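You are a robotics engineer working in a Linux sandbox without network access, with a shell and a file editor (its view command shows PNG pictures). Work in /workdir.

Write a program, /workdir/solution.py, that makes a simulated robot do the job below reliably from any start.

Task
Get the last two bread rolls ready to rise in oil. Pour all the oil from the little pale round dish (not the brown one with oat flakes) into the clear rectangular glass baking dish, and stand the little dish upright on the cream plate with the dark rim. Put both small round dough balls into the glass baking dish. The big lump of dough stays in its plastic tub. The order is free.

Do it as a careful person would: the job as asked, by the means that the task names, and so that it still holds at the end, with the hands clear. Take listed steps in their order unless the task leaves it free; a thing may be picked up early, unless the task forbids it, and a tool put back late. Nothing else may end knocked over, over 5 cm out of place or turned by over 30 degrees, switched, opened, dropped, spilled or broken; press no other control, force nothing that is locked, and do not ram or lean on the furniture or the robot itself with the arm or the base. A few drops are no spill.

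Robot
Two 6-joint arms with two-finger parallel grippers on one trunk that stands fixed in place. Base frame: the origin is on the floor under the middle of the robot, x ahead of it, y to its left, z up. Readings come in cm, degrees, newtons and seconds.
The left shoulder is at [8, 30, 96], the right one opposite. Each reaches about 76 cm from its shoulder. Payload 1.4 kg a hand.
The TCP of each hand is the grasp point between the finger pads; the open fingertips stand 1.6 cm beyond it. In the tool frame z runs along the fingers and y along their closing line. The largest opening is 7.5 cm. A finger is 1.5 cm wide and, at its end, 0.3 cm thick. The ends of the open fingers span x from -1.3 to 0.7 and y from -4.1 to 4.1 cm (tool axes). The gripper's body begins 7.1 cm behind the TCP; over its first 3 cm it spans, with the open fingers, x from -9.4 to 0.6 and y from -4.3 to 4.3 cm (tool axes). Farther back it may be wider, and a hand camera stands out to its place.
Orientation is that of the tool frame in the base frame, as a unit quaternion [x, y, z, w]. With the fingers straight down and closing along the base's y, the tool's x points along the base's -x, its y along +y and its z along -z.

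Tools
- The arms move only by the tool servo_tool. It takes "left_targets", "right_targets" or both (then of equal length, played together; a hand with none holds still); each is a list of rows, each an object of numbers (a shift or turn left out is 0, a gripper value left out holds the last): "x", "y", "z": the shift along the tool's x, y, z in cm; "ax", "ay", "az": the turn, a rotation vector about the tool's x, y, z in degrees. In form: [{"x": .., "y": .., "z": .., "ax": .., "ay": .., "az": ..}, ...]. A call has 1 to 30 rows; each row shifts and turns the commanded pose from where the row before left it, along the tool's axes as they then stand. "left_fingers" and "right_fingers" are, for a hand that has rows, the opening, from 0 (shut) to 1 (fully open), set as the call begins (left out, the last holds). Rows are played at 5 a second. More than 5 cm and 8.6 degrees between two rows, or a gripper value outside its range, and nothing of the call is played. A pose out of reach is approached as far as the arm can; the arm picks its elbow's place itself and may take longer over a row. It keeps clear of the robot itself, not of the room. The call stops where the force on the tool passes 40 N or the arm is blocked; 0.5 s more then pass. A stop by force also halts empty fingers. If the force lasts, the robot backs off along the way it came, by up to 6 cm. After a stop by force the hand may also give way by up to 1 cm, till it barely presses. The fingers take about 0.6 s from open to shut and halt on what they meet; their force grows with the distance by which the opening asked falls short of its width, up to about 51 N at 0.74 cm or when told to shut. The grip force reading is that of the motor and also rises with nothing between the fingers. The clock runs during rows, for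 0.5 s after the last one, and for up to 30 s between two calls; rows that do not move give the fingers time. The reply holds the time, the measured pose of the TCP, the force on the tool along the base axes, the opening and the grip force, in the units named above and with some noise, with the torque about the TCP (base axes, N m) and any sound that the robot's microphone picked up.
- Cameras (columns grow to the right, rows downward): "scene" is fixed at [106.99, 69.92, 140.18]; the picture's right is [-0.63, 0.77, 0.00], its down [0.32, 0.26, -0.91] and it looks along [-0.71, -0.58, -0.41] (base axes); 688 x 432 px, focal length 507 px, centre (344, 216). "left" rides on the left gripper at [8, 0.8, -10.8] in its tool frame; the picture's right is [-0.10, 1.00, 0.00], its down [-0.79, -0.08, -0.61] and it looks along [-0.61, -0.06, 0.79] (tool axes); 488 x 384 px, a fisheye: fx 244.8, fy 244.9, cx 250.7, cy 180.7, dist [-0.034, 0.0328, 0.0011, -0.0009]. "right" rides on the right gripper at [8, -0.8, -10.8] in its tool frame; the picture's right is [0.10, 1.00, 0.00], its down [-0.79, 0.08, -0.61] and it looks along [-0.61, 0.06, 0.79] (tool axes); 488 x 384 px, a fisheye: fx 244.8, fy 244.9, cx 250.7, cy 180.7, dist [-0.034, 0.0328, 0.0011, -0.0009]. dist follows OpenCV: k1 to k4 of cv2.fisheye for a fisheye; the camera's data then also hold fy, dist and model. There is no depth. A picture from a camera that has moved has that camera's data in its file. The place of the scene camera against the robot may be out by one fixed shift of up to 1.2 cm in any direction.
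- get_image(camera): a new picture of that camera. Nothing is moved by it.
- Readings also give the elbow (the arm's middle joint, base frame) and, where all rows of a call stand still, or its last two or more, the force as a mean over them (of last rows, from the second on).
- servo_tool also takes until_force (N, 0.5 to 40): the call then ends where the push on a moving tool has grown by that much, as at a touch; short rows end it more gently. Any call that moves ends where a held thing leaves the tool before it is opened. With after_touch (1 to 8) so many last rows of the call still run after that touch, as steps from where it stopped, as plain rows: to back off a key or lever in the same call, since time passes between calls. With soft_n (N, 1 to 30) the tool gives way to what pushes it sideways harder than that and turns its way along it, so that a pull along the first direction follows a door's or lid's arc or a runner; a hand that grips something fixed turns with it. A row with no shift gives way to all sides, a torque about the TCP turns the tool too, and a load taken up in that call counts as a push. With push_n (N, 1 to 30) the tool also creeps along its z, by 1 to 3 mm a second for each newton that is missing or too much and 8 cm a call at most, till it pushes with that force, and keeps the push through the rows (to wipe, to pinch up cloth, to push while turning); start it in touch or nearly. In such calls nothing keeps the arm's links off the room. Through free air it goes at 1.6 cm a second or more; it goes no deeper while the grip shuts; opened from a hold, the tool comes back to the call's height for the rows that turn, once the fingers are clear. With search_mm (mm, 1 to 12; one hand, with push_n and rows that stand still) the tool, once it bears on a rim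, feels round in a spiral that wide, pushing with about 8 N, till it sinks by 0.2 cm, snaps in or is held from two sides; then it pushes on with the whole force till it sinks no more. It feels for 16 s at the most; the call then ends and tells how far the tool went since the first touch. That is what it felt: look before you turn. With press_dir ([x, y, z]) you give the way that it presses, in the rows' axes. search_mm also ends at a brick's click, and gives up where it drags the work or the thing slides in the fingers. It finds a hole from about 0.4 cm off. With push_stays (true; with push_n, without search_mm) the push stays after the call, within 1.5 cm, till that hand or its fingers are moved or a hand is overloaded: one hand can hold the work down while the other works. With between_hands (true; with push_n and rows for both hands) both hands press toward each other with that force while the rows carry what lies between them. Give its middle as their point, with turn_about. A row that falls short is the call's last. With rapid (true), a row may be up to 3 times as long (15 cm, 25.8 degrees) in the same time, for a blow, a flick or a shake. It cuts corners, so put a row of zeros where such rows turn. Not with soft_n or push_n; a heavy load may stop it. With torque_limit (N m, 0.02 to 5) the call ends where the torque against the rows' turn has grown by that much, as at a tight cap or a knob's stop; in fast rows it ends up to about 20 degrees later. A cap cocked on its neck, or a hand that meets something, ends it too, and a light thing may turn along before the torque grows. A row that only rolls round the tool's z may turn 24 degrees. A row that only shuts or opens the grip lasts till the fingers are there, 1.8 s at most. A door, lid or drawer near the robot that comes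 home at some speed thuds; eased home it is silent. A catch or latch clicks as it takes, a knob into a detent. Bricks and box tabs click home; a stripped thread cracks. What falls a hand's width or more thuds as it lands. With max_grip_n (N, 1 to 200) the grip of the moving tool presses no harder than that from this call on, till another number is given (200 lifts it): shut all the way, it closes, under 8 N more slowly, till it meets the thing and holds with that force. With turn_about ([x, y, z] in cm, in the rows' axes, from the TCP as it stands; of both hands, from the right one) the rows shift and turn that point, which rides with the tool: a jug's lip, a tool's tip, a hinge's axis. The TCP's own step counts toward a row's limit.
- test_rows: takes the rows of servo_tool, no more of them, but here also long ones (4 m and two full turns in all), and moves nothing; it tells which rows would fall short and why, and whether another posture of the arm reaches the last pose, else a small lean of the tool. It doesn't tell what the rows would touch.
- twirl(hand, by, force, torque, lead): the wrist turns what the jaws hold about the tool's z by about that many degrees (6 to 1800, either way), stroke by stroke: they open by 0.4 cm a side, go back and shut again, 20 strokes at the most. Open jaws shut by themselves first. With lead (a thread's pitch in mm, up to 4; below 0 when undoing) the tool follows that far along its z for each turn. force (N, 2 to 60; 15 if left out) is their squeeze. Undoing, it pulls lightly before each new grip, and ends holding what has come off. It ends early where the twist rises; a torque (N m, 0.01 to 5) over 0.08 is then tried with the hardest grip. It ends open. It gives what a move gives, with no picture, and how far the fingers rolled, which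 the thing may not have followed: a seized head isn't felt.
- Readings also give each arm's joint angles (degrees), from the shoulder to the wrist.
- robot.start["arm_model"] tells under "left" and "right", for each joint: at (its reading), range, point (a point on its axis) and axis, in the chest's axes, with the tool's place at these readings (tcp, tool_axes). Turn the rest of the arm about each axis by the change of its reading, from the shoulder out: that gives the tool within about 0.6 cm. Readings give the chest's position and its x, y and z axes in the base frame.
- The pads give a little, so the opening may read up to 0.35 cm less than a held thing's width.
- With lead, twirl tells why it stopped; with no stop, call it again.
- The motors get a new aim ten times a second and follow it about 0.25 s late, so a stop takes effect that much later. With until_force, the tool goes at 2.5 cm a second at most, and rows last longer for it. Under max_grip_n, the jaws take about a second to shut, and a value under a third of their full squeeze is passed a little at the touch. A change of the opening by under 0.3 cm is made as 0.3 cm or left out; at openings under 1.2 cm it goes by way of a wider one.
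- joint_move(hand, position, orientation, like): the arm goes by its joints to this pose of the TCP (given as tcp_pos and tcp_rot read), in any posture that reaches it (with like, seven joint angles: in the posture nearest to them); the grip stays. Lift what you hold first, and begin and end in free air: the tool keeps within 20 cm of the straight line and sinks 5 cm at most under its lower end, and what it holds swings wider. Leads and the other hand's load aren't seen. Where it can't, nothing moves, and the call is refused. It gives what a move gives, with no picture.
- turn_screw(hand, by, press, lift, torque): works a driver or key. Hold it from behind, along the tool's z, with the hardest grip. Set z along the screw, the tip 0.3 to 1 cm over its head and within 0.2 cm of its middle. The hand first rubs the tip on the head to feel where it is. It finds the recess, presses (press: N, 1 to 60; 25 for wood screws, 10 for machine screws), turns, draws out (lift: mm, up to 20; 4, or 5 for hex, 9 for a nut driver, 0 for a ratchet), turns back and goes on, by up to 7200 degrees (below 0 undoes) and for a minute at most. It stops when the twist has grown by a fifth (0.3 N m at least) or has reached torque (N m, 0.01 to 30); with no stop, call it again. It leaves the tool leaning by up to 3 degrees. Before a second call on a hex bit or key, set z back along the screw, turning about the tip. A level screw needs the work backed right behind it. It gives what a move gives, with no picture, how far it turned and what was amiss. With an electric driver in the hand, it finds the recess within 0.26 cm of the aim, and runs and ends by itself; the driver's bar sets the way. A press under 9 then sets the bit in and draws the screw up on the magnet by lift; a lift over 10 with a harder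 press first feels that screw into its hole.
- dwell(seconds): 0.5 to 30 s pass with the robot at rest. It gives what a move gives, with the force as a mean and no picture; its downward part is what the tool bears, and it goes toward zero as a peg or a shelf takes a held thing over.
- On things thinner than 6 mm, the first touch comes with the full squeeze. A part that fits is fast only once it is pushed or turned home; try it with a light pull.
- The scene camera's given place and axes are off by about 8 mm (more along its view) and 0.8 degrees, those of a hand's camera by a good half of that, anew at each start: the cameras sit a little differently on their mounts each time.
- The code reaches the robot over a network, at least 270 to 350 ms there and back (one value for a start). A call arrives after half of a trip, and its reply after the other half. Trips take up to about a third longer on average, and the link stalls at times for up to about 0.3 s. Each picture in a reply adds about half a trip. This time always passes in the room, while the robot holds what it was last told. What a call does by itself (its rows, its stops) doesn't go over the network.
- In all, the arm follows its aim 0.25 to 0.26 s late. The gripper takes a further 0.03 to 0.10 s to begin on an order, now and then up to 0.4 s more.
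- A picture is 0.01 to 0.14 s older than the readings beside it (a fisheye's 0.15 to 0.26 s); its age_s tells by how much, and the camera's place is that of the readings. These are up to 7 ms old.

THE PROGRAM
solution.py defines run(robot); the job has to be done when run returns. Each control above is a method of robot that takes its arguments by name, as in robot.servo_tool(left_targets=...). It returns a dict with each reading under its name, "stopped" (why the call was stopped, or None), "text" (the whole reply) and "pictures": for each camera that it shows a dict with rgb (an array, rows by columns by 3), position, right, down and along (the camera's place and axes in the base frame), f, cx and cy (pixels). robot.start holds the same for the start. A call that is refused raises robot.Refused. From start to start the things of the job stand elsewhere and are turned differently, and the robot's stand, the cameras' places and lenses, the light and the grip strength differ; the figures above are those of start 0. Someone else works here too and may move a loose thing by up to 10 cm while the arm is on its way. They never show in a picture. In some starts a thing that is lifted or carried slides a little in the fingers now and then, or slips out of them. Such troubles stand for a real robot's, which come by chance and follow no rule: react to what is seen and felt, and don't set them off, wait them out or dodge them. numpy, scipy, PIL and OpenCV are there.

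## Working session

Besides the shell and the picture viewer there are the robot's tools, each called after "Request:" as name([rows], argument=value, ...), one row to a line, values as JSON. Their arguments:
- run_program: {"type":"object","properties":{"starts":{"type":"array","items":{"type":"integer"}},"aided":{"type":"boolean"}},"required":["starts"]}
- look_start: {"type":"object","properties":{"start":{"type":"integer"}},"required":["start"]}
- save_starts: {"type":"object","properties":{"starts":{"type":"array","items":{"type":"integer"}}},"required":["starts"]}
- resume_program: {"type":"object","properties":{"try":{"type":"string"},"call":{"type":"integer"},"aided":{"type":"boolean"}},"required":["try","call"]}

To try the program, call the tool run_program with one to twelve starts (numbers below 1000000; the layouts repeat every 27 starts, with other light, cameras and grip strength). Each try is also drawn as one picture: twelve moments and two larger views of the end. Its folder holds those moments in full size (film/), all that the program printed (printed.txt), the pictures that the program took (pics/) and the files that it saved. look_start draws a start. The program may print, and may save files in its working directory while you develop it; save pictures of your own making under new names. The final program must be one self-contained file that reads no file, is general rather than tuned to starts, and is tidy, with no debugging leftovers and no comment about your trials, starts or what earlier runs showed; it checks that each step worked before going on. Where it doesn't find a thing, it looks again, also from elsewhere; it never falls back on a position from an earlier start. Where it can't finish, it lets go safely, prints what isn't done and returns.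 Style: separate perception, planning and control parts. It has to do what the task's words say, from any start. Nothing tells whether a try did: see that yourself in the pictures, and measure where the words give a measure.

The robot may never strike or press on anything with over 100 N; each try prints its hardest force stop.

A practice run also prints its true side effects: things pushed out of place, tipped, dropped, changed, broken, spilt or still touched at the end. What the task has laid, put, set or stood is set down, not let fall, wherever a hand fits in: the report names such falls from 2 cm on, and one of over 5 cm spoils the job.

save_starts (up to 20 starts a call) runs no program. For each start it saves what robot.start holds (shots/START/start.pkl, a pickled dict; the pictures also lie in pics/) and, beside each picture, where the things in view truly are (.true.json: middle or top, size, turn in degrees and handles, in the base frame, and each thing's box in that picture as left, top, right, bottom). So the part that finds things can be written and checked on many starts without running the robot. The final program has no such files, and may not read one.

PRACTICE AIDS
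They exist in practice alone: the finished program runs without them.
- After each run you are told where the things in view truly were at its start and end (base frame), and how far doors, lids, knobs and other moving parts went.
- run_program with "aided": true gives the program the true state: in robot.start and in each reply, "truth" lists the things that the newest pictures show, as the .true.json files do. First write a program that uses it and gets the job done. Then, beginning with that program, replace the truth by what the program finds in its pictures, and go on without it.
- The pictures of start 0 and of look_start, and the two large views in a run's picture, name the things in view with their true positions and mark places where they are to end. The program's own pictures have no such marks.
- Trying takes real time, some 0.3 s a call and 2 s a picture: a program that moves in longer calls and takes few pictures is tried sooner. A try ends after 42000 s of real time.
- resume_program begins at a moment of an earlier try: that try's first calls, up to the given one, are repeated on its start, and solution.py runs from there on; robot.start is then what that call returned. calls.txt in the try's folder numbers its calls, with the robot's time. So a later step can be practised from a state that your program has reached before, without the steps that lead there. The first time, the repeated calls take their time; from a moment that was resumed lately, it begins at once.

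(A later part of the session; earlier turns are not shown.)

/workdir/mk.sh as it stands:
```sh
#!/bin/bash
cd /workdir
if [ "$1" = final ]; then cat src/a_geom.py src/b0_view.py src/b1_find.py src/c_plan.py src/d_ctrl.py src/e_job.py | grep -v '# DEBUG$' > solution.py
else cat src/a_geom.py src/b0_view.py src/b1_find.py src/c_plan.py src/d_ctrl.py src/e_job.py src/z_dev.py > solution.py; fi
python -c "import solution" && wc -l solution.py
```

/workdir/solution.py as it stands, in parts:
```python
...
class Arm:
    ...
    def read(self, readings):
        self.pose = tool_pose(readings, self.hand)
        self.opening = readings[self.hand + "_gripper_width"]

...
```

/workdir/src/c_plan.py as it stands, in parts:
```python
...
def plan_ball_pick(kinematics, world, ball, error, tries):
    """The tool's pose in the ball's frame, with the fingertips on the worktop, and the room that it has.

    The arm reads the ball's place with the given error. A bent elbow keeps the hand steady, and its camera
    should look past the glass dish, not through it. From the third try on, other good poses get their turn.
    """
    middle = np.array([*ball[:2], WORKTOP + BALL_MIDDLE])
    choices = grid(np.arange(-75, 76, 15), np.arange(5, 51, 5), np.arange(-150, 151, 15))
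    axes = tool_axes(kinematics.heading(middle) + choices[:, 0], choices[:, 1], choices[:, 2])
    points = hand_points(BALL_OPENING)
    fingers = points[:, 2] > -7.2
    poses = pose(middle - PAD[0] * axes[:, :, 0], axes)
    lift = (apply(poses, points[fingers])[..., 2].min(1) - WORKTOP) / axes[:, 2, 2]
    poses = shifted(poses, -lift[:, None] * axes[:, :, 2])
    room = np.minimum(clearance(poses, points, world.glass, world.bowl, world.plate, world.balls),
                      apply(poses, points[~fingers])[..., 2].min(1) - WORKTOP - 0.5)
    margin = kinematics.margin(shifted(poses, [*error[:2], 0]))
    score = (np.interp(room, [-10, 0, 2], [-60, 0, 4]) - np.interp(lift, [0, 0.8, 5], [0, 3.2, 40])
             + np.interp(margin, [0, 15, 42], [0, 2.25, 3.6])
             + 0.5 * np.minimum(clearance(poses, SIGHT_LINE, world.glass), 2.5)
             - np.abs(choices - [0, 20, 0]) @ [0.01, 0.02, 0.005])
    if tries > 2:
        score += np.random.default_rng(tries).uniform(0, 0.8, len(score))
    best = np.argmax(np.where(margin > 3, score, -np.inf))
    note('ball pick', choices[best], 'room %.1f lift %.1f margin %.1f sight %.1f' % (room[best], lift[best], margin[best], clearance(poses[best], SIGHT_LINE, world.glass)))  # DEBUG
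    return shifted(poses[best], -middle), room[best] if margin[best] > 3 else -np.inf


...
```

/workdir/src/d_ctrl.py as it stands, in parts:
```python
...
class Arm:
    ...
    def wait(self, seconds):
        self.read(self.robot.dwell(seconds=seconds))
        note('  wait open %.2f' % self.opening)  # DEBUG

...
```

```bash
cd /workdir; for d in runs/051_*; do echo "$d: $(grep -h 'ball pick\|^miss\|wait open\|DROPPED\|MISHAP\|open 2.[0-9]* F' $d/dbg.txt | sed 's/  wait open//; s/ball pick/\n   /; s/margin/m/; s/sight.*//; s/MISHAP \(.\{0,14\}\).*/!\1/; s/  left t=.*open \([0-9.]*\) .*/(\1)/; s/DROPPED/DROP/' | tr '\n' ' ' | sed 's/     /\n    /g' | cut -c1-260)"; done
```

```text
runs/051_start41015: 
    [60. 15.  0.] room 2.1 lift -0.0 m 18.8  miss [ 0.05 -0.1   0.44]  3.63  3.63  3.63
     [-45.  45.   0.] room 1.3 lift -0.2 m 31.3  miss [0.6  0.1  0.35]  3.96  3.94  3.94 
runs/051_start52001: 
    [ 0. 25.  0.] room 3.4 lift -0.0 m 46.9  miss [ 0.13 -0.17  0.32]  3.63  3.63  3.63 (2.99) (2.40) DROP !the dough ball
     [-15.  40.   0.] room 2.8 lift -0.1 m 47.3  miss [ 0.13 -0.14  0.66]  4.10  4.03  4.03
     [ 60.   5. -15.] room 2.6 lift -0.0 m 18.5  miss [-0.12 -0.17 -0.23]  3.63  3.63 
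runs/051_start52003: 
    [ 0. 25.  0.] room 3.9 lift -0.0 m 46.5  miss [0.11 0.13 0.38]  3.74  3.74
     [ 0. 40.  0.] room 2.6 lift -0.1 m 46.4  miss [0.45 0.06 0.43]  4.22  4.22  4.19 (2.40) DROP !the dough ball
     [-15.  20. -90.] room 1.1 lift 1.1 m 22.3  miss [-0.45 -0.29  0.15]  4.26  4.22  3.46  3.46 (2.37) !stopped in row  2.37 !the dough ball 
runs/051_start52005: 
    [ 0. 20.  0.] room 2.0 lift -0.0 m 43.1  miss [0.27 0.03 0.6 ]  3.72  3.72  3.72 (2.30) DROP !the dough ball
     [  0.   5. -75.] room 0.1 lift 0.2 m 26.2  miss [-0.04  0.01  0.44]  3.92  3.92
     [ 0. 30.  0.] room 2.2 lift -0.0 m 45.0  miss [0.38 0.17 0.3 ]  4.34  3.95 
runs/051_start52009: 
    [ 0. 20.  0.] room 2.4 lift -0.0 m 41.1  miss [0.24 0.06 0.45]  3.65  3.63
     [ 0. 35.  0.] room 2.9 lift -0.1 m 46.0  miss [0.45 0.01 0.99]  4.24  3.84  3.84 (2.39) DROP !the dough ball
     [ -15.   15. -105.] room 0.9 lift 0.8 m 18.7  miss [ 0.06 -0.16 -0.36]  4.24  4.24  3.84 
runs/051_start52010: 
    [ 0. 20.  0.] room 2.7 lift -0.0 m 43.9  miss [ 0.04 -0.11  0.42]  3.64  3.64  3.64
     [ 0. 30.  0.] room 2.4 lift -0.0 m 47.8  miss [ 0.24 -0.16  0.23]  4.24  3.85  3.85 (2.39) DROP !the dough ball
     [ -30.   10. -105.] room 0.9 lift 0.5 m 16.2  miss [ 0.09  0.05 -0.88]  4.52  4.16 
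runs/051_start52022: 
    [-15.  25.   0.] room 2.2 lift -0.0 m 45.4  miss [ 0.36 -0.27  0.69]  3.72  3.35
     [-30.  50.   0.] room 0.5 lift -0.3 m 52.7
      [-15.  40.   0.] room 2.8 lift -0.1 m 45.7  miss [ 1.64 -0.06  0.02] miss [ 0.26 -0.18  1.19]  4.03  4.03  3.64  3.64 (2.26) DROP !the dough ball
     [ -30.   20. -120.] room -0.3 lift 1.0 m 13.7  miss [0.18 1.03 0.96]  4.21  4.21 (2.37) !stopped in row  2.34 (2.34) !stopped in row  2.34 (2.34) (2.34) !no dough ball
      [  0.  50. -15.] room -0.5 lift 0.8 m 56.2  !the dough ball !no dough ball  
runs/051_start52023: 
    [ 0. 25.  0.] room 2.5 lift -0.0 m 46.0  miss [0.18 0.08 0.29]  3.63  3.63  3.63
     [ 0. 40.  0.] room 1.9 lift -0.1 m 45.0  miss [ 0.5  -0.12  0.28]  4.22  4.22 (2.34) DROP !the dough ball
     [-60.  50.  15.] room 0.4 lift 0.8 m 37.8  miss [-0.23  0.   -0.21]  3.66  3.66 (2.24) !stopped in row  2.24 (2.24) !the dough ball
     [-60.  50.  15.] room -0.6 lift 0.8 m 31.5  miss [-0.36  0.31 -0.41]  3.89  3.89 (2.21) !stopped in row  2.51 (2.18) (2.48) !the dough ball
     [-60.  50.  15.] room -0.4 lift 0.8 m 25.8  !the dough ball
     [ -45.   25. -150.] room -0.2 lift 0.7 m 19.2  miss [-0.22  0.77  0.06]  3.89  3.53  3.53 
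```

```bash
cd /workdir && ./mk.sh final && wc -l solution.py && grep -n -i "debug\|note(" solution.py; awk 'length>120' solution.py | wc -l; python -c "import ast;ast.parse(open('solution.py').read())"; ls
```

```text
1393 solution.py
1393 solution.py
0
bench.py
bench2.py
cam.py
data.py
dev.py
dg.sh
ed.py
ev_anchor.py
ev_ballheld.py
ev_close.py
ev_feat.py
ev_feat2.py
ev_find.py
ev_glass.py
ev_glass2.py
ev_glass3.py
ev_hand.py
ev_held.py
ev_mount2.py
ev_plan.py
ev_pour.py
ev_scene.py
exp3.py
exp4.py
exp5.py
exp6.py
exp7.py
exp8.py
exp9.py
exp_grip.py
exp_grip2.py
fit_bowl.py
fit_finger.py
fit_glass.py
kin.py
logv.py
mk.sh
mk5.sh
mk6.sh
mk7.sh
mk8.sh
mkexp.sh
mkexp4.py
mkf.py
mkoil.sh
mont.py
multi.py
ob.py
old
op.py
op2.py
op3.py
op4.py
osc.py
pics
pv.py
rec.py
rs.py
runs
shots
solution.py
src
start0
t1.py
t10.py
t11.py
t12.py
t13.py
t14.py
t15.py
t16.py
t17.py
t18.py
t19.py
t2.py
t20.py
t21.py
t22.py
t23.py
t24.py
t25.py
t26.py
t27.py
t28.py
t29.py
t3.py
t30.py
t31.py
t32.py
t33.py
t4.py
t5.py
t6.py
t7.py
t8.py
t9.py
tab.py
tags.py
v
```

```bash
cd /workdir && cat src/c_plan.py
```

```text
# ============================================ Planning ============================================

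PINCH_LEANS, PINCH_DEPTH, PINCH_OPENING = (45.0, 52.0), 2.25, 2.6
CARRY_LIFT, POUR_TILT = 8.3, 112.0
# The bowl's heading before and after tipping, and the way in which it tips, in degrees.
POUR_STYLES = [(10, -30, 65), (10, -30, 80), (15, -15, 80), (15, 0, 95), (30, -15, 95), (40, 0, 95), (15, 15, 110),
               (30, 0, 110), (40, 15, 110), (45, 0, 125), (45, 15, 125), (30, 30, 125), (50, 30, 125)]
BALL_OPENING, RELEASE_OPENING = 6.8, 6.0
LEAST_ROOM = 0.2


class Kinematics:
    """Joint model of one arm, for whole batches of poses."""
    STRAIGHT_ELBOW = 20.0

    def __init__(self, start, hand):
        model = start["arm_model"][hand]
        chest = np.array(start["chest position"])
        used = np.linalg.norm(model["axis"], axis=1) > 0.5
        self.home = np.array(model["at"])[used]
        self.limits = np.array(model["range"])[used]
        self.limits[2, 0] = self.STRAIGHT_ELBOW
        self.points = np.array(model["point"])[used] + chest
        self.axes = unit(np.array(model["axis"])[used])
        self.tool = pose(model["tcp"] + chest, rot(rotvec(np.array(model["tool_axes"]).T)))
        self.base = self.points[0, :2]

    def heading(self, position):
        position = np.asarray(position)
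        return np.degrees(np.arctan2(position[..., 1] - self.base[1], position[..., 0] - self.base[0]))

    def forward(self, joints):
        frame = np.tile(np.eye(4), (len(joints), 1, 1))
        points, axes = [], []
        for point, axis, angle in zip(self.points, self.axes, (joints - self.home).T):
            points.append(frame[:, :3, :3] @ point + frame[:, :3, 3])
            axes.append(frame[:, :3, :3] @ axis)
            turn = rot(angle[:, None] * axis)
            frame = frame @ pose(point - turn @ point, turn)
        return frame @ self.tool, np.stack(points, 1), np.stack(axes, 1)

    def solve(self, poses):
        joints = np.tile([0.0, 30, 85, 30, 90, 0], (len(poses), 1))
        joints[:, 0] = self.heading(poses[:, :3, 3]) * self.axes[0, 2]
        for _ in range(18):
            now, points, axes = self.forward(joints)
            turn = np.radians(rotvec(poses[:, :3, :3] @ now[:, :3, :3].transpose(0, 2, 1)))
            error = np.concatenate([poses[:, :3, 3] - now[:, :3, 3], 20 * turn], 1)
            jacobian = np.concatenate([np.cross(axes, now[:, None, :3, 3] - points), 20 * axes], 2)
            normal = jacobian @ jacobian.transpose(0, 2, 1) + np.eye(6)
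            step = np.degrees(np.linalg.solve(normal, jacobian @ error[..., None])[..., 0])
            step *= 30 / np.maximum(30, np.abs(step).max(1, keepdims=True))
            joints = np.clip(joints + step, self.limits[:, 0] - 5, self.limits[:, 1] + 5)
        return joints, np.linalg.norm(error, axis=1)

    def margin(self, poses):
        """Degrees left to the nearest joint limit; negative when out of reach."""
        poses = np.asarray(poses)
        joints, error = self.solve(poses.reshape(-1, 4, 4))
        left = np.minimum(joints - self.limits[:, 0], self.limits[:, 1] - joints).min(1)
        return np.where(error < 0.1, left, -10 - error).reshape(poses.shape[:-2])


def hand_points(opening):
    """Points on the fingers, the gripper's body and the camera, in the tool frame."""
    sections = np.array([[1.6, -0.7, 0.4, 0.3], [0, -1.3, 0.7, 0.6], [-2, -3.0, 0.8, 1.2],
                         [-4.5, -5.5, 1.0, 2.2], [-6, -9.4, 1.0, 2.6], [-7.1, -9.4, 1.0, 2.6]])
    points = []
    for z in np.linspace(1.6, -7.1, 9):
        back, front, thick = (np.interp(-z, -sections[:, 0], column) for column in sections[:, 1:].T)
        points += itertools.product(np.linspace(back, front, 3),
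                                    [s * (opening / 2 + t) for s in (-1, 1) for t in (0, thick)], [z])
    points += itertools.product([-9.4, -4.4, 0.6], [-4.3, 0, 4.3], [-7.1, -10.1])
    points += itertools.product([-7.4, -1.4], [-3, 3], [-13, -16, -20])
    points += itertools.product([2, 4, 6], [0], [-11.7])
    points += [(8.7 + x, y, -11.7 + z) for x, z in ((1.5, 0), (-1.5, 0), (0, 1.5), (0, -1.5)) for y in (-1.9, 1.9)]
    return np.array(points)


PINCHING_HAND = hand_points(0.5)
SIGHT_LINE = np.outer(np.linspace(0.2, 0.8, 5), [8.0, 0.0, -10.8])


def glass_clearance(points, glass, enters):
    """The dish is hollow only for a hand that enters it from above."""
    local = apply(inverse(glass_frame(glass)), points)
    above = local[..., 2] - GLASS_HEIGHT
    inside = depth_in_glass(points, glass) - 0.7 - 1.4 * np.clip(-above / GLASS_HEIGHT, 0, 1)
    outside = rounded_box_distance(local[..., :2], (GLASS_HANDLE, GLASS_RIM[1] + 0.7), 6.5)
    return corner_distance(np.where(enters[..., None], np.maximum(inside, outside), outside), above)


def column_clearance(points, place, radius, height):
    return corner_distance(np.linalg.norm(points[..., :2] - place[:2], axis=-1) - radius,
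                           points[..., 2] - WORKTOP - height)


def corner_distance(sideways, above):
    return np.hypot(np.maximum(sideways, 0), np.maximum(above, 0)) + np.minimum(np.maximum(sideways, above), 0)


def clearance(poses, points, glass=None, bowl=None, plate=None, balls=()):
    """Least distance between the given things and the tool's points, for each pose."""
    placed = apply(poses, points)
    columns = [(bowl, BOWL_RADIUS, BOWL_HEIGHT + PLATE_FLOOR), (plate, PLATE_RADIUS, PLATE_HEIGHT)]
    columns += [(ball, BALL_RADIUS + 0.2, 2 * BALL_MIDDLE + GLASS_FLOOR) for ball in balls]
    rooms = [column_clearance(placed, *column) for column in columns if column[0] is not None]
    if glass is not None:
        rooms.append(glass_clearance(placed, glass, depth_in_glass(poses[..., :3, 3], glass) > 0))
    return np.min(rooms, axis=(0, -1))


def bowl_pinch(side, lean):
    """Tool pose that pinches the bowl's wall on one side, in the bowl's frame (rim centre, x ahead)."""
    slope, lean = np.radians(BOWL_SLOPE), np.radians(lean)
    across = np.array([0, np.cos(slope), -side * np.sin(slope)])
    along = -np.cos(lean) * up_the_wall(side) + np.sin(lean) * np.array([1.0, 0, 0])
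    position = np.array([-0.6, side * (BOWL_RADIUS - BOWL_WALL / 2), 0]) - (PINCH_DEPTH - 1.35) * up_the_wall(side)
    return pose(position, np.column_stack([np.cross(across, along), across, along]))


def side_of(pinch):
    return np.sign(pinch[1, 3])


def up_the_wall(side):
    return np.array([0, side * np.sin(np.radians(BOWL_SLOPE)), np.cos(np.radians(BOWL_SLOPE))])


def bowl_points():
    rings = [(BOWL_RADIUS, 0), (3.5, -2), (2.2, -BOWL_HEIGHT)]
    return np.concatenate([spin(np.arange(0, 360, 22.5)) @ [radius, 0, z] for radius, z in rings])


def plan_bowl_pick(kinematics, world, pinch):
    """The bowl's heading for the pinch, and the room that the hand has there."""
    swing = np.arange(-60, 61, 7.5)
    headings = kinematics.heading(world.bowl) + side_of(pinch) * 15 + swing
    poses = pose([*world.bowl[:2], WORKTOP + BOWL_HEIGHT], spin(headings)) @ pinch
    plate = world.plate if distance(world.plate, world.bowl) > PLATE_RADIUS else None
    room = clearance(poses, hand_points(PINCH_OPENING), world.glass, None, plate, world.balls)
    margin = np.minimum(kinematics.margin(poses), kinematics.margin(shifted(poses, CARRY_LIFT * UP)))
    score = np.where(margin > 3, np.minimum(room, 4) + 0.1 * np.minimum(margin, 15) - 0.01 * np.abs(swing), -np.inf)
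    best = np.argmax(score)
    return headings[best], room[best] if margin[best] > 3 else -np.inf


def pour_poses(option, tilts, in_bowl):
    """Tool poses that tip the bowl over one point of its rim, as low as the glass dish allows."""
    x, y, first_heading, last_heading, direction = option
    lip = BOWL_RADIUS * spin(direction)[:, 0]
    headings = np.interp(tilts, [15, POUR_TILT], [first_heading, last_heading])
    axes = spin(headings) @ rot(np.outer(tilts, np.cross(UP, unit(lip))))
    bowl = pose(np.array([x, y, 0]) - axes @ lip, axes)
    lowest = apply(bowl, np.concatenate([bowl_points(), apply(in_bowl, PINCHING_HAND)]))[..., 2].min(1)
    return shifted(bowl, np.outer(WORKTOP + GLASS_HEIGHT + 2.8 - lowest, UP)) @ in_bowl


def plan_pour(kinematics, glass, in_bowl):
    """Where and how to tip the bowl, and how far the oil then lands from the glass dish's wall."""
    side = side_of(in_bowl)
    choices = np.array([(x, y, *style) for x, y in grid(np.arange(-11, 11.1, 2), np.arange(-6, 6.1, 2))
                        for style in POUR_STYLES])
    places = apply(glass_frame(glass), choices[:, :3] * [1, 1, 0])[:, :2]
    headings = kinematics.heading(places)[:, None] + side * choices[:, 2:4]
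    options = np.column_stack([places, headings, -side * choices[:, 4]])
    toward = spin(options[:, 2] + options[:, 4])[:, :2, 0]
    room = np.minimum(depth_in_glass(places - 1.5 * toward, glass), depth_in_glass(places + 2.5 * toward, glass))
    order = np.argsort(-room)
    for group in np.array_split(order, 8):
        poses = [pour_poses(option, np.linspace(0, POUR_TILT, 5), in_bowl) for option in options[group]]
        margin = kinematics.margin(poses).min(1)
        if margin.max() > 5:
            best = group[np.argmax(np.where(margin > 5, room[group] + 0.1 * np.minimum(margin, 15), -np.inf))]
            return options[best], room[best]
    return None, -np.inf


def plan_bowl_place(kinematics, world, in_bowl):
    """The bowl's pose on the plate, near its middle, and the room that the hand has there."""
    side = side_of(in_bowl)
    choices = grid(np.arange(-60, 61, 7.5), (0, 0.75, 1.5, 2.25))
    heading = kinematics.heading(world.plate)
    middle = np.array([*world.plate[:2], WORKTOP + PLATE_FLOOR + BOWL_HEIGHT])
    bowls = pose(middle - np.outer(choices[:, 1], spin(heading)[:, 0]), spin(heading + side * 25 + choices[:, 0]))
    poses = bowls @ in_bowl
    room = clearance(poses, hand_points(PINCH_OPENING), world.glass, balls=world.balls)
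    margin = kinematics.margin(poses)
    score = np.minimum(room, 4) + 0.15 * np.minimum(margin, 20) - 0.01 * np.abs(choices[:, 0]) - 0.8 * choices[:, 1]
    best = np.argmax(np.where(margin > 3, score, -np.inf))
    return bowls[best], room[best] if margin[best] > 3 else -np.inf


def rate_oil_job(kinematics, world, pinch, full):
    """How comfortably one arm with this pinch does what is left; -inf if not even the next step."""
    def rooms(grip):
        pour = plan_pour(kinematics, world.glass, grip)[1] if full else 0.0
        return np.array([pour, plan_bowl_place(kinematics, world, grip)[1]])

    pick = plan_bowl_pick(kinematics, world, pinch)[1]
    if pick < LEAST_ROOM:
        return -np.inf
    straight = rooms(pinch)
    if straight[0 if full else 1] < LEAST_ROOM:
        return -np.inf
    askew = rooms(pose(axes=rot([5 * side_of(pinch), 3, 0])) @ pinch)
    return min(pick, 3.0) + np.clip(straight, -6, (8, 3)).sum() + 0.1 * np.clip(askew, -6, (8, 3)).sum()


def plan_ball_pick(kinematics, world, ball, error, tries):
    """The tool's pose in the ball's frame, with the fingertips on the worktop, and the room that it has.

    The arm reads the ball's place with the given error. A bent elbow keeps the hand steady, and its camera
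    should look past the glass dish, not through it. From the third try on, other good poses get their turn.
    """
    middle = np.array([*ball[:2], WORKTOP + BALL_MIDDLE])
    choices = grid(np.arange(-75, 76, 15), np.arange(5, 51, 5), np.arange(-150, 151, 15))
    axes = tool_axes(kinematics.heading(middle) + choices[:, 0], choices[:, 1], choices[:, 2])
    points = hand_points(BALL_OPENING)
    fingers = points[:, 2] > -7.2
    poses = pose(middle - PAD[0] * axes[:, :, 0], axes)
    lift = (apply(poses, points[fingers])[..., 2].min(1) - WORKTOP) / axes[:, 2, 2]
    poses = shifted(poses, -lift[:, None] * axes[:, :, 2])
    room = np.minimum(clearance(poses, points, world.glass, world.bowl, world.plate, world.balls),
                      apply(poses, points[~fingers])[..., 2].min(1) - WORKTOP - 0.5)
    margin = kinematics.margin(shifted(poses, [*error[:2], 0]))
    score = (np.interp(room, [-10, 0, 2], [-60, 0, 4]) - np.interp(lift, [0, 0.8, 5], [0, 3.2, 40])
             + np.interp(margin, [0, 15, 42], [0, 2.25, 3.6])
             + 0.5 * np.minimum(clearance(poses, SIGHT_LINE, world.glass), 2.5)
             - np.abs(choices - [0, 20, 0]) @ [0.01, 0.02, 0.005])
    if tries > 2:
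        score += np.random.default_rng(tries).uniform(0, 0.8, len(score))
    best = np.argmax(np.where(margin > 3, score, -np.inf))
    note('ball pick', choices[best], 'room %.1f lift %.1f margin %.1f sight %.1f' % (room[best], lift[best], margin[best], clearance(poses[best], SIGHT_LINE, world.glass)))  # DEBUG
    return shifted(poses[best], -middle), room[best] if margin[best] > 3 else -np.inf


def plan_ball_place(kinematics, world, in_tool):
    """Tool pose that rests the ball on the glass dish's floor, much as it lay, and the room there."""
    choices = grid(np.arange(-10, 10.1, 2.5), (-3, 0, 3), np.arange(10, 51, 5), np.arange(-90, 91, 15))
    places = apply(glass_frame(world.glass), choices[:, :3] * [1, 1, 0] + [0, 0, GLASS_FLOOR + BALL_MIDDLE])
    axes = tool_axes(kinematics.heading(places), choices[:, 2], choices[:, 3])
    tipped = np.degrees(np.arccos(np.clip(axes[:, 2] @ in_tool[:3, 2], -1, 1)))
    places, axes, tipped = (values[tipped < tipped.min() + 32] for values in (places, axes, tipped))
    poses, points = pose(places - axes @ in_tool[:3, 3], axes), hand_points(RELEASE_OPENING)
    lift = np.maximum(0, WORKTOP + GLASS_FLOOR - apply(poses, points)[..., 2].min(1))
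    poses = shifted(poses, np.outer(lift, UP))
    room = np.minimum(clearance(poses, points, world.glass, world.bowl, world.plate, world.balls),
                      depth_in_glass(places, world.glass) - 2 - BALL_RADIUS)
    for other in world.balls:
        room = np.minimum(room, np.linalg.norm(places[:, :2] - other[:2], axis=1) - 2 * BALL_RADIUS)
    margin = kinematics.margin(poses)
    score = 2 * np.minimum(room, 3.0) - 3 * lift + 0.15 * np.minimum(margin, 15) - 0.04 * tipped
    if not world.laid_balls:
        score += 0.15 * np.minimum(np.linalg.norm(places[:, :2] - world.glass[:2], axis=1), 5.0)
    best = np.argmax(np.where(margin > 3, score, -np.inf))
    note('ball place', places[best], 'room %.1f lift %.1f margin %.1f tipped %.0f' % (room[best], lift[best], margin[best], tipped[best]))  # DEBUG
    return poses[best], room[best] if margin[best] > 3 else -np.inf


def viewpoint(kinematics, target, back=9.0, height=19.0):
    """Tool pose from which the hand's camera looks down on the target, past the fingertips."""
    heading = kinematics.heading(target)
    reach = np.clip(distance(target, kinematics.base) - back, 24.0, 48.0)
    position = np.array([*kinematics.base, WORKTOP + height]) + reach * spin(heading)[:, 0]
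    return pose(position, tool_axes(heading, 18))


def within_reach(kinematics, path):
    """The path, with each pose tilted outward about the TCP as little as is needed to reach it."""
    path = np.array(path)
    for index in np.flatnonzero(kinematics.margin(path) < 2):
        goal = path[index]
        axis = -spin(kinematics.heading(goal[:3, 3]))[:, 1]
        options = pose(goal[:3, 3], rot(np.outer(np.arange(0, 61, 1.5), axis)) @ goal[:3, :3])
        path[index] = options[np.argmax(np.minimum(kinematics.margin(options), 2))]
    return list(path)


def between(a, b, part):
    turn = rot(part * rotvec(a[:3, :3].T @ b[:3, :3]))
    return pose(a[:3, 3] + part * (b[:3, 3] - a[:3, 3]), a[:3, :3] @ turn)


def gap(a, b):
    """The distance and the angle between two poses."""
    return np.array([np.linalg.norm(b[:3, 3] - a[:3, 3]), np.linalg.norm(rotvec(a[:3, :3].T @ b[:3, :3]))])


def eased_path(waypoints, speed, turn_speed):
    """Poses at the row rate along straight legs, starting and ending gently."""
    legs = [max(*gap(a, b) / (speed, turn_speed), 1e-6) for a, b in zip(waypoints, waypoints[1:])]
    knots = np.concatenate([[0], np.cumsum(legs)])
    count = int(np.ceil(knots[-1] * 5 * np.pi / 2)) + 1
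    path = []
    for time in knots[-1] * (1 - np.cos(np.linspace(0, np.pi, count + 1)[1:])) / 2:
        leg = min(np.searchsorted(knots, time, "right") - 1, len(legs) - 1)
        path.append(between(waypoints[leg], waypoints[leg + 1], (time - knots[leg]) / legs[leg]))
    return path
```

```bash
cd /workdir && cat src/e_job.py
```

```text
# ============================================ The job =============================================

LOOKOUTS = [(42, -10), (46, 42), (48, 16), (64, -12), (64, 42), (66, 14), (46, -30), (52, 56)]
GLASS_LOOKOUTS = [(54, 20), (54, 6), (54, 34), (64, 20), (44, 20)]
# The bowl's wall curves, so the opening tells how deep the fingers sit on it.
WIDEST_PINCH, SURE_PINCH, SLIPPING_PINCH, EMPTY_PINCH = 1.4, 0.93, 0.8, 0.08
DOUGH_FORCE, DOUGH_NARROWEST = 1.0, 2.4
# How far, along the tool's axes, a ball may lie from the middle of the pads without being squeezed out.
BALL_LEEWAY = np.array([0.95, 1.3, 1.1])


@dataclass
class Hold:
    """A thing in the fingers: who holds it, how, and where it stood, in that arm's readings."""
    arm: Arm
    shape: Shape
    origin: np.ndarray
    in_tool: np.ndarray
    tilt_error: np.ndarray = field(default_factory=pose)

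    @property
    def height_error(self):
        return self.origin[2, 3] - WORKTOP - self.shape.height

    @property
    def in_bowl(self):
        """The tool's read pose in the frame of the bowl, when that is truly level."""
        return inverse(self.in_tool @ self.tilt_error)


class Job:
    """The steps of the job, each of which checks its own result."""

    def __init__(self, robot):
        self.arms = [Arm(robot, hand) for hand in HANDS]
        self.eyes, self.world, self.hold = Eyes(robot), World(), None
        self.poured, self.bowl_on_plate, self.regrips = False, False, 0
        self.balls_in_glass, self.ball_astray, self.ball_tries = 0, False, 0

    # Finding things

    def use(self, arm):
        for other in self.arms:
            if other is not arm:
                other.park()
        return arm

    def look_down_on(self, target, **stand_off):
        arm = self.use(min(self.arms, key=lambda arm: distance(arm.kinematics.base, target)))
        arm.travel(viewpoint(arm.kinematics, target, **stand_off), opening=FULL_OPENING, max_grip_n=200.0)
        return self.eyes.look(arm.hand)

    def search(self, shape):
        """Looks closely wherever the scene camera suspects the thing, then all over the worktop."""
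        def wanted(seen):
            return in_work_area(seen.place) and not (shape is BALL and self.world.in_glass(seen.place))

        hints = [seen.place for seen in detect(self.eyes.look("scene"), shape, WORK_AREA, 8) if wanted(seen)]
        for target in sorted(hints[:2], key=lambda place: place[0] * (shape is BALL)) + LOOKOUTS:
            view = self.look_down_on(target)
            found = list(filter(wanted, detect(view, shape, around(target, 16), 5)))
            if found:
                seen = likeliest(found, target, 0.02)
                if shape is not BALL:
                    self.eyes.anchor(shape, seen, view)
                return seen.place
        raise NotFound(f"no {shape.name} was found")

    def spot(self, view, shape, place):
        """Finds the thing again from close by, where it was or up to a hand's length from there."""
        found = (detect(view, shape, around(place, 4), 3) or detect(view, shape, around(place, 13), 5)
                 or detect(view, shape, around(place, 2), 2, FAINT_MATCH))
        return likeliest(found, place, 0.05)

    def find_glass(self):
        """Looks with the scene camera, again with both arms out of the way, and last with a hand."""
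        found = detect(self.eyes.look("scene"), GLASS, WORK_AREA, 8)
        if not found:
            self.use(None)
            found = detect(self.eyes.look("scene"), GLASS, WORK_AREA, 8)
        for target in GLASS_LOOKOUTS:
            found = found or detect(self.look_down_on(target, back=20.0, height=27.0), GLASS, around(target, 16))
        if not found:
            raise NotFound("no glass dish was found")
        return likeliest(found, np.mean(WORK_AREA, 0), 0.003).place

    def glance(self):
        """Follows the glass dish and the plate with the scene camera; tells whether either has moved."""
        view, world, moved = self.eyes.look("scene"), self.world, False
        for name, shape, least_shift in (("glass", GLASS, 1.5), ("plate", PLATE, 3.0)):
            old = getattr(world, name)
            if old is None:
                continue
            found = detect(view, shape, around(old, 1), 1, FAINT_MATCH) + detect(view, shape, around(old, 14), 3)
            seen = likeliest(found, old, 0.01)
            if seen is not None and seen.match > GOOD_MATCH:
                turned = abs((old[2] - seen.place[2] + 90) % 180 - 90)
                changed = distance(old, seen.place) > least_shift or turned > 6
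                moved |= changed
                if changed or shape is GLASS:
                    setattr(world, name, seen.place)
        return moved

    def take_stock(self):
        """Brings the places of the glass dish, the plate and the loose balls up to date."""
        world = self.world
        if world.glass is None:
            world.glass = self.find_glass()
        else:
            self.glance()
        balls = detect(self.eyes.look("scene"), BALL, WORK_AREA, 8, CLEAR_MATCH)
        world.loose_balls = [seen.place for seen in balls if not world.in_glass(seen.place)]

    # The oil

    def do_oil(self):
        world = self.world
        if self.hold is None:
            world.plate = self.search(PLATE)
            world.bowl = self.search(BOWL)
            self.take_stock()
            if self.poured and distance(world.bowl, world.plate) < PLATE_RADIUS and self.check_bowl():
                return
            self.pick_bowl()
        if not self.poured:
            self.pour()
        self.stand_bowl_on_plate()
        if not self.check_bowl():
            raise Mishap("the oil dish is not seen standing empty on the plate")

    def choose_pinch(self):
        options = list(itertools.product(self.arms, (-1, 1), PINCH_LEANS))
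        ratings = [rate_oil_job(arm.kinematics, self.world, bowl_pinch(side, lean), not self.poured)
                   + 0.1 * (side == arm.side) - 0.25 * lean for arm, side, lean in options]
        note('ratings', {'%s%+d/%d' % (arm.hand[0], side, lean): round(float(value) + 11.25, 1) for (arm, side, lean), value in zip(options, ratings)})  # DEBUG
        if max(ratings) == -np.inf:
            raise Mishap("no hand can get at the oil dish")
        arm, side, lean = options[np.argmax(ratings)]
        return arm, bowl_pinch(side, lean)

    def hover_over_bowl(self):
        """Brings a hand over the bowl's wall; gives the arm, its pinch, the bowl's axes, and its pose as read."""
        world = self.world
        for _ in range(4):
            (arm, pinch), planned = self.choose_pinch(), world.bowl
            level = spin(plan_bowl_pick(arm.kinematics, world, pinch)[0])
            rim = pose([*planned[:2], WORKTOP + BOWL_HEIGHT], level)
            hover = rim @ shifted(pinch, 6.0 * up_the_wall(side_of(pinch)))
            self.use(arm).travel(hover, opening=PINCH_OPENING, max_grip_n=200.0)
            view = self.eyes.look(arm.hand)
            seen = self.spot(view, BOWL, planned)
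            if seen is None:
                break
            world.bowl = seen.place
            self.eyes.anchor(BOWL, seen, view)
            if not self.glance() and distance(planned, world.bowl) < 2.5:
                return arm, pinch, level, seen.to_readings @ pose([*world.bowl[:2], WORKTOP + BOWL_HEIGHT], level)
        raise Mishap("the oil dish is not where it was")

    def lower_onto_wall(self, arm, pinch, bowl):
        """Takes the open fingers down astride the wall by sight; gives the bowl's pose as last seen."""
        for height in (3.0, 0.0):
            arm.settle(bowl @ shifted(pinch, height * up_the_wall(side_of(pinch))))
            view = self.eyes.look(arm.hand)
            in_tool, match = fit_bowl_in_hand(view, inverse(view.tool) @ bowl, False)
            standing = view.tool @ in_tool
            if match < 0.4 or gap(bowl, standing)[0] > 0.8 + 0.3 * height:
                if height > 0 and not self.world.in_glass(self.world.bowl):
                    raise Mishap("the oil dish has moved")
                standing = bowl
            bowl = pose(standing[:3, 3], bowl[:3, :3])
        arm.settle(bowl @ pinch, tries=2)
        return standing

    def pick_bowl(self):
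        """Pinches the wall nearly down to the floor, anew if the grip is poor, and lifts the bowl level."""
        arm, pinch, level, bowl = self.hover_over_bowl()
        self.bowl_on_plate = False
        for tries_left in (2, 1, 0):
            standing = self.lower_onto_wall(arm, pinch, bowl)
            bowl[:3, 3] = standing[:3, 3]
            self.hold = Hold(arm, BOWL, standing, inverse(arm.pose) @ standing, pose(axes=standing[:3, :3].T @ level))
            arm.grip(0.0, rows=4)
            if SURE_PINCH < arm.opening < WIDEST_PINCH or not tries_left:
                break
            pinch = shifted(pinch, (0.3 if arm.opening > SURE_PINCH else -0.25) * up_the_wall(side_of(pinch)))
            arm.grip(PINCH_OPENING, rows=2)
            self.hold = None
        self.watch_bowl()
        for lift in (2.0, CARRY_LIFT):
            arm.settle(pose(bowl[:3, 3] + lift * UP, level) @ self.hold.in_bowl, 0.8, 2)
            self.watch_bowl()
            if arm.opening < SLIPPING_PINCH and self.regrips < 3:
                self.regrips += 1
                self.give_up_hold("the oil dish has slid down in the fingers")

    def watch_bowl(self, view=None):
        """Measures how the bowl now sits in the fingers; tells whether it has slid."""
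        hold = self.hold
        if hold.arm.opening < EMPTY_PINCH:
            self.hold = None
            raise Mishap("the oil dish is not in the fingers")
        in_tool, match = fit_bowl_in_hand(view or self.eyes.look(hold.arm.hand), hold.in_tool, True)
        slid = match > 0.4 and any(gap(in_tool, hold.in_tool) > (0.5, 3.0))
        if slid:
            hold.in_tool = in_tool
        return slid

    def pour(self):
        hold, arm = self.hold, self.hold.arm
        self.glance()
        for _ in range(5):
            option, room = plan_pour(arm.kinematics, self.world.glass, hold.in_bowl)
            note('pour', option, room)  # DEBUG
            if room < 3:
                self.give_up_hold(f"the {arm.hand} hand cannot reach the glass dish")
            path = shifted(pour_poses(option, np.linspace(0, POUR_TILT, 57), hold.in_bowl), hold.height_error * UP)
            arm.travel(path[0], path[0][2, 3], speed=10.0, turn_speed=25.0)
            if not self.watch_bowl() | self.glance():
                break
        else:
            raise Mishap("the oil dish or the glass dish keeps shifting")
        arm.play(list(path[1:]))
        arm.wait(3.0)
        self.watch_bowl()
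        self.poured = (arm.pose @ hold.in_tool)[2, 2] < np.cos(np.radians(POUR_TILT - 17))
        arm.play(list(path[np.round(28 * (1 + np.cos(np.linspace(0, np.pi, 27)[1:]))).astype(int)]))
        if not self.poured:
            raise Mishap("the oil dish was not tipped far enough")

    def stand_bowl_on_plate(self):
        hold, arm, world = self.hold, self.hold.arm, self.world
        self.watch_bowl()
        self.glance()
        for _ in range(5):
            planned = world.plate
            bowl, room = plan_bowl_place(arm.kinematics, world, hold.in_bowl)
            if room < LEAST_ROOM:
                self.give_up_hold(f"the {arm.hand} hand cannot reach the plate")
            goal = shifted(bowl @ hold.in_bowl, hold.height_error * UP)
            arm.travel(shifted(goal, CARRY_LIFT * UP), goal[2, 3] + CARRY_LIFT)
            if self.glance():
                continue
            arm.move(shifted(goal, 4.0 * UP), speed=8.0)
            view = self.eyes.look(arm.hand)
            seen = self.spot(view, PLATE, planned)
            if seen is not None:
                world.plate = seen.place
            if not self.watch_bowl(view) | self.glance() and distance(planned, world.plate) < 2.5:
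                break
        else:
            raise Mishap("the plate does not stay where it is")
        if seen is not None:
            goal = seen.to_readings @ shifted(bowl, [*(world.plate - planned)[:2], 0]) @ inverse(hold.in_tool)
        self.set_down(goal)
        world.bowl = world.plate

    def check_bowl(self):
        """Whether the bowl is seen to stand upright and empty on the floor of the plate."""
        world = self.world
        for back in (11.0, 4.0):
            view = self.look_down_on(world.plate, back=back)
            plates, bowls = (detect(view, shape, around(world.plate, 13), 4) for shape in (PLATE, BOWL))
            if plates and bowls and bowls[0].match > CLEAR_MATCH:
                world.plate, world.bowl = plates[0].place, bowls[0].place
                self.bowl_on_plate = distance(plates[0].frame[:, 3], bowls[0].frame[:, 3]) < 4.0
                self.poured = not has_oil(view, bowls[0].frame)
                break
        return self.poured and self.bowl_on_plate

    # The dough

    def do_balls(self):
        while True:
            if self.hold is None:
                self.take_stock()
                if self.ball_astray:
                    self.count_balls()
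                if self.balls_in_glass >= 2 and not self.world.loose_balls:
                    return
                self.pick_ball(self.search(BALL))
            self.lay_ball_in_glass()

    def count_balls(self):
        """Looks into the glass dish for a ball that was lost from sight and does not lie outside it."""
        world = self.world
        missing = 2 - len(world.loose_balls)
        for back in (9.0, 2.0):
            if self.balls_in_glass < missing:
                view = self.look_down_on(world.glass, back=back, height=22.0)
                found = [seen for seen in detect(view, BALL, around(world.glass, 17), 8) if world.in_glass(seen.place)]
                for seen in found[:missing]:
                    world.add_laid_ball(seen.place)
                self.balls_in_glass = max(self.balls_in_glass, len(found[:missing]))
        self.ball_astray = self.balls_in_glass < missing

    def choose_ball_grip(self, ball):
        """The arm and its pose in the ball's frame, judged from one picture of ball and dishes."""
        world = self.world
        found = detect(self.eyes.look("scene"), BALL, around(ball, 4), 2)
        place = found[0].place if found and distance(found[0].place, ball) < 4 else ball
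        world.loose_balls = [other for other in world.loose_balls if distance(other, place) > 4]
        for arm in sorted(self.arms, key=lambda arm: distance(arm.kinematics.base, ball)):
            grip, room = plan_ball_pick(arm.kinematics, world, place, ball - place, self.ball_tries)
            if room > (-0.5 if self.ball_tries < 3 else -1.2):
                return arm, grip
        raise Mishap("no hand can get at the dough ball")

    def hover_over_ball(self, ball):
        """Brings an open hand over the ball; gives the arm, its pose in the ball's frame, and the sighting."""
        for _ in range(4):
            arm, grip = self.choose_ball_grip(ball)
            hover = shifted(grip, [*ball[:2], WORKTOP + BALL_MIDDLE + 8.5])
            self.use(arm).travel(hover, opening=BALL_OPENING, max_grip_n=200.0)
            seen = self.spot(self.eyes.look(arm.hand), BALL, ball)
            if seen is None or self.world.in_glass(seen.place):
                break
            planned, ball = ball, seen.place
            if not self.glance() and distance(planned, ball) < 3:
                return arm, grip, seen
        raise Mishap("the dough ball is not where it was")

    def spot_ball(self, arm, place, least_match=FAINT_MATCH):
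        """The ball, if the hand's camera sees it about where it is expected."""
        found = detect(self.eyes.look(arm.hand), BALL, around(place, 4), 3, least_match)
        return likeliest([seen for seen in found if distance(seen.place, place) < 4.2], place, 0.05)

    def lower_round_ball(self, arm, grip, seen):
        """Takes the open fingers down to the worktop on both sides of the ball, anew if they miss it."""
        arm.settle(shifted(grip, seen.frame[:3, 3] + 4.5 * UP), 0.5, 2, 10.0)
        near = self.spot_ball(arm, seen.place)
        if near is None or distance(near.place, seen.place) > 2.5:
            raise Mishap("the dough ball has moved")
        for leeway in (1.0, 1.25, 1.5):
            arm.touch_down(shifted(grip, near.frame[:3, 3]))
            near = self.spot_ball(arm, seen.place, CLEAR_MATCH) or near
            miss = (near.frame[:3, 3] + grip[:3, 3] - arm.pose[:3, 3]) @ arm.pose[:3, :3]
            note('miss', miss)  # DEBUG
            if np.all(np.abs(miss) < leeway * BALL_LEEWAY):
                return
            arm.move(shifted(arm.aim, 4.0 * UP), shifted(grip, near.frame[:3, 3] + 4.5 * UP), speed=8.0)
        raise Mishap("the fingers did not get down round the dough ball")

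    def pick_ball(self, ball):
        self.ball_tries += 1
        arm, grip, seen = self.hover_over_ball(ball)
        self.lower_round_ball(arm, grip, seen)
        self.hold = Hold(arm, BALL, arm.pose @ inverse(grip), inverse(grip))
        arm.grip(DOUGH_NARROWEST, DOUGH_FORCE)
        arm.let_grip_settle()
        arm.move(shifted(arm.aim, 2.0 * UP), speed=3.0)
        arm.let_grip_settle()

    def lay_ball_in_glass(self):
        hold, arm, world = self.hold, self.hold.arm, self.world
        for _ in range(4):
            self.watch_ball()
            goal, room = plan_ball_place(arm.kinematics, world, hold.in_tool)
            if room < LEAST_ROOM:
                self.give_up_hold(f"the {arm.hand} hand finds no room in the glass dish")
            goal = shifted(goal, hold.height_error * UP)
            arm.travel(shifted(goal, 8.0 * UP), goal[2, 3] + 8.0, speed=12.0)
            if not self.glance():
                break
        else:
            raise Mishap("the glass dish does not stay where it is")
        self.watch_ball()
        arm.settle(shifted(goal, 0.3 * UP), 0.5, 2, 7.0)
        self.watch_ball()
        place = (goal @ hold.in_tool)[:3, 3]
        world.add_laid_ball(place)
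        self.ball_astray = True
        self.release()
        if self.spot_ball(arm, place) is not None:
            self.balls_in_glass, self.ball_astray, self.ball_tries = self.balls_in_glass + 1, False, 0

    def watch_ball(self):
        """Fingers that have run to their stop and show no dough are empty; they open so as to carry nothing off."""
        arm = self.hold.arm
        if arm.opening < DOUGH_NARROWEST + 0.2 and not dough_in_fingers(self.eyes.look(arm.hand)):
            self.hold, self.ball_astray = None, True
            arm.grip(RELEASE_OPENING, rows=2)
            raise Mishap("the dough ball has slipped out")

    # Letting go and starting afresh

    def release(self):
        hold, arm = self.hold, self.hold.arm
        arm.grip(PINCH_OPENING if hold.shape is BOWL else RELEASE_OPENING, rows=2)
        self.hold, away = None, UP
        if hold.shape is BOWL:
            away = (arm.pose @ hold.in_tool)[:3, :3] @ up_the_wall(side_of(hold.in_bowl))
        arm.move(shifted(arm.aim, 4.0 * away), shifted(arm.aim, 4.0 * away + 3.0 * UP), speed=8.0)

    def set_down(self, goal):
        self.hold.arm.touch_down(goal)
        self.release()

    def put_back(self):
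        arm, goal = self.hold.arm, self.hold.origin @ inverse(self.hold.in_tool)
        if distance(arm.pose[:, 3], goal[:, 3]) > 2.5:
            arm.travel(shifted(goal, 3.0 * UP), goal[2, 3] + CARRY_LIFT, speed=10.0, turn_speed=25.0)
        self.set_down(goal)

    def give_up_hold(self, reason):
        self.put_back()
        raise Mishap(reason)

    def recover(self):
        """Checks that a held thing is still there, or takes the empty hands out of the way."""
        if self.hold is None:
            for arm in self.arms:
                arm.park()
        else:
            self.hold.arm.wait(0.5)
            self.watch_bowl() if self.hold.shape is BOWL else self.watch_ball()

    def attempt(self, step, patience):
        """Repeats the step till it works or the patience is used up; a fruitless search costs more of it."""
        while patience > 0:
            try:
                self.recover()
                return step()
            except (Mishap, self.eyes.robot.Refused) as trouble:
                print(f"{trouble}; looking again")
                note('MISHAP', trouble)  # DEBUG
                patience -= 4 if isinstance(trouble, NotFound) else 1

    def let_go(self):
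        if self.hold is not None:
            self.put_back()
        self.recover()

    def left_to_do(self):
        balls = self.balls_in_glass
        states = {"the oil is not poured into the glass dish": self.poured,
                  "the oil dish does not stand on the plate": self.bowl_on_plate,
                  f"only {balls} of the 2 dough balls are seen in the glass dish": balls >= 2}
        return [text for text, done in states.items() if not done]


def run(robot):
    job = Job(robot)
    for step, patience in ((job.do_oil, 8), (job.do_balls, 12)):
        job.attempt(step, patience)
        job.attempt(job.let_go, 3)
    for text in job.left_to_do():
        print("Not done:", text)
```

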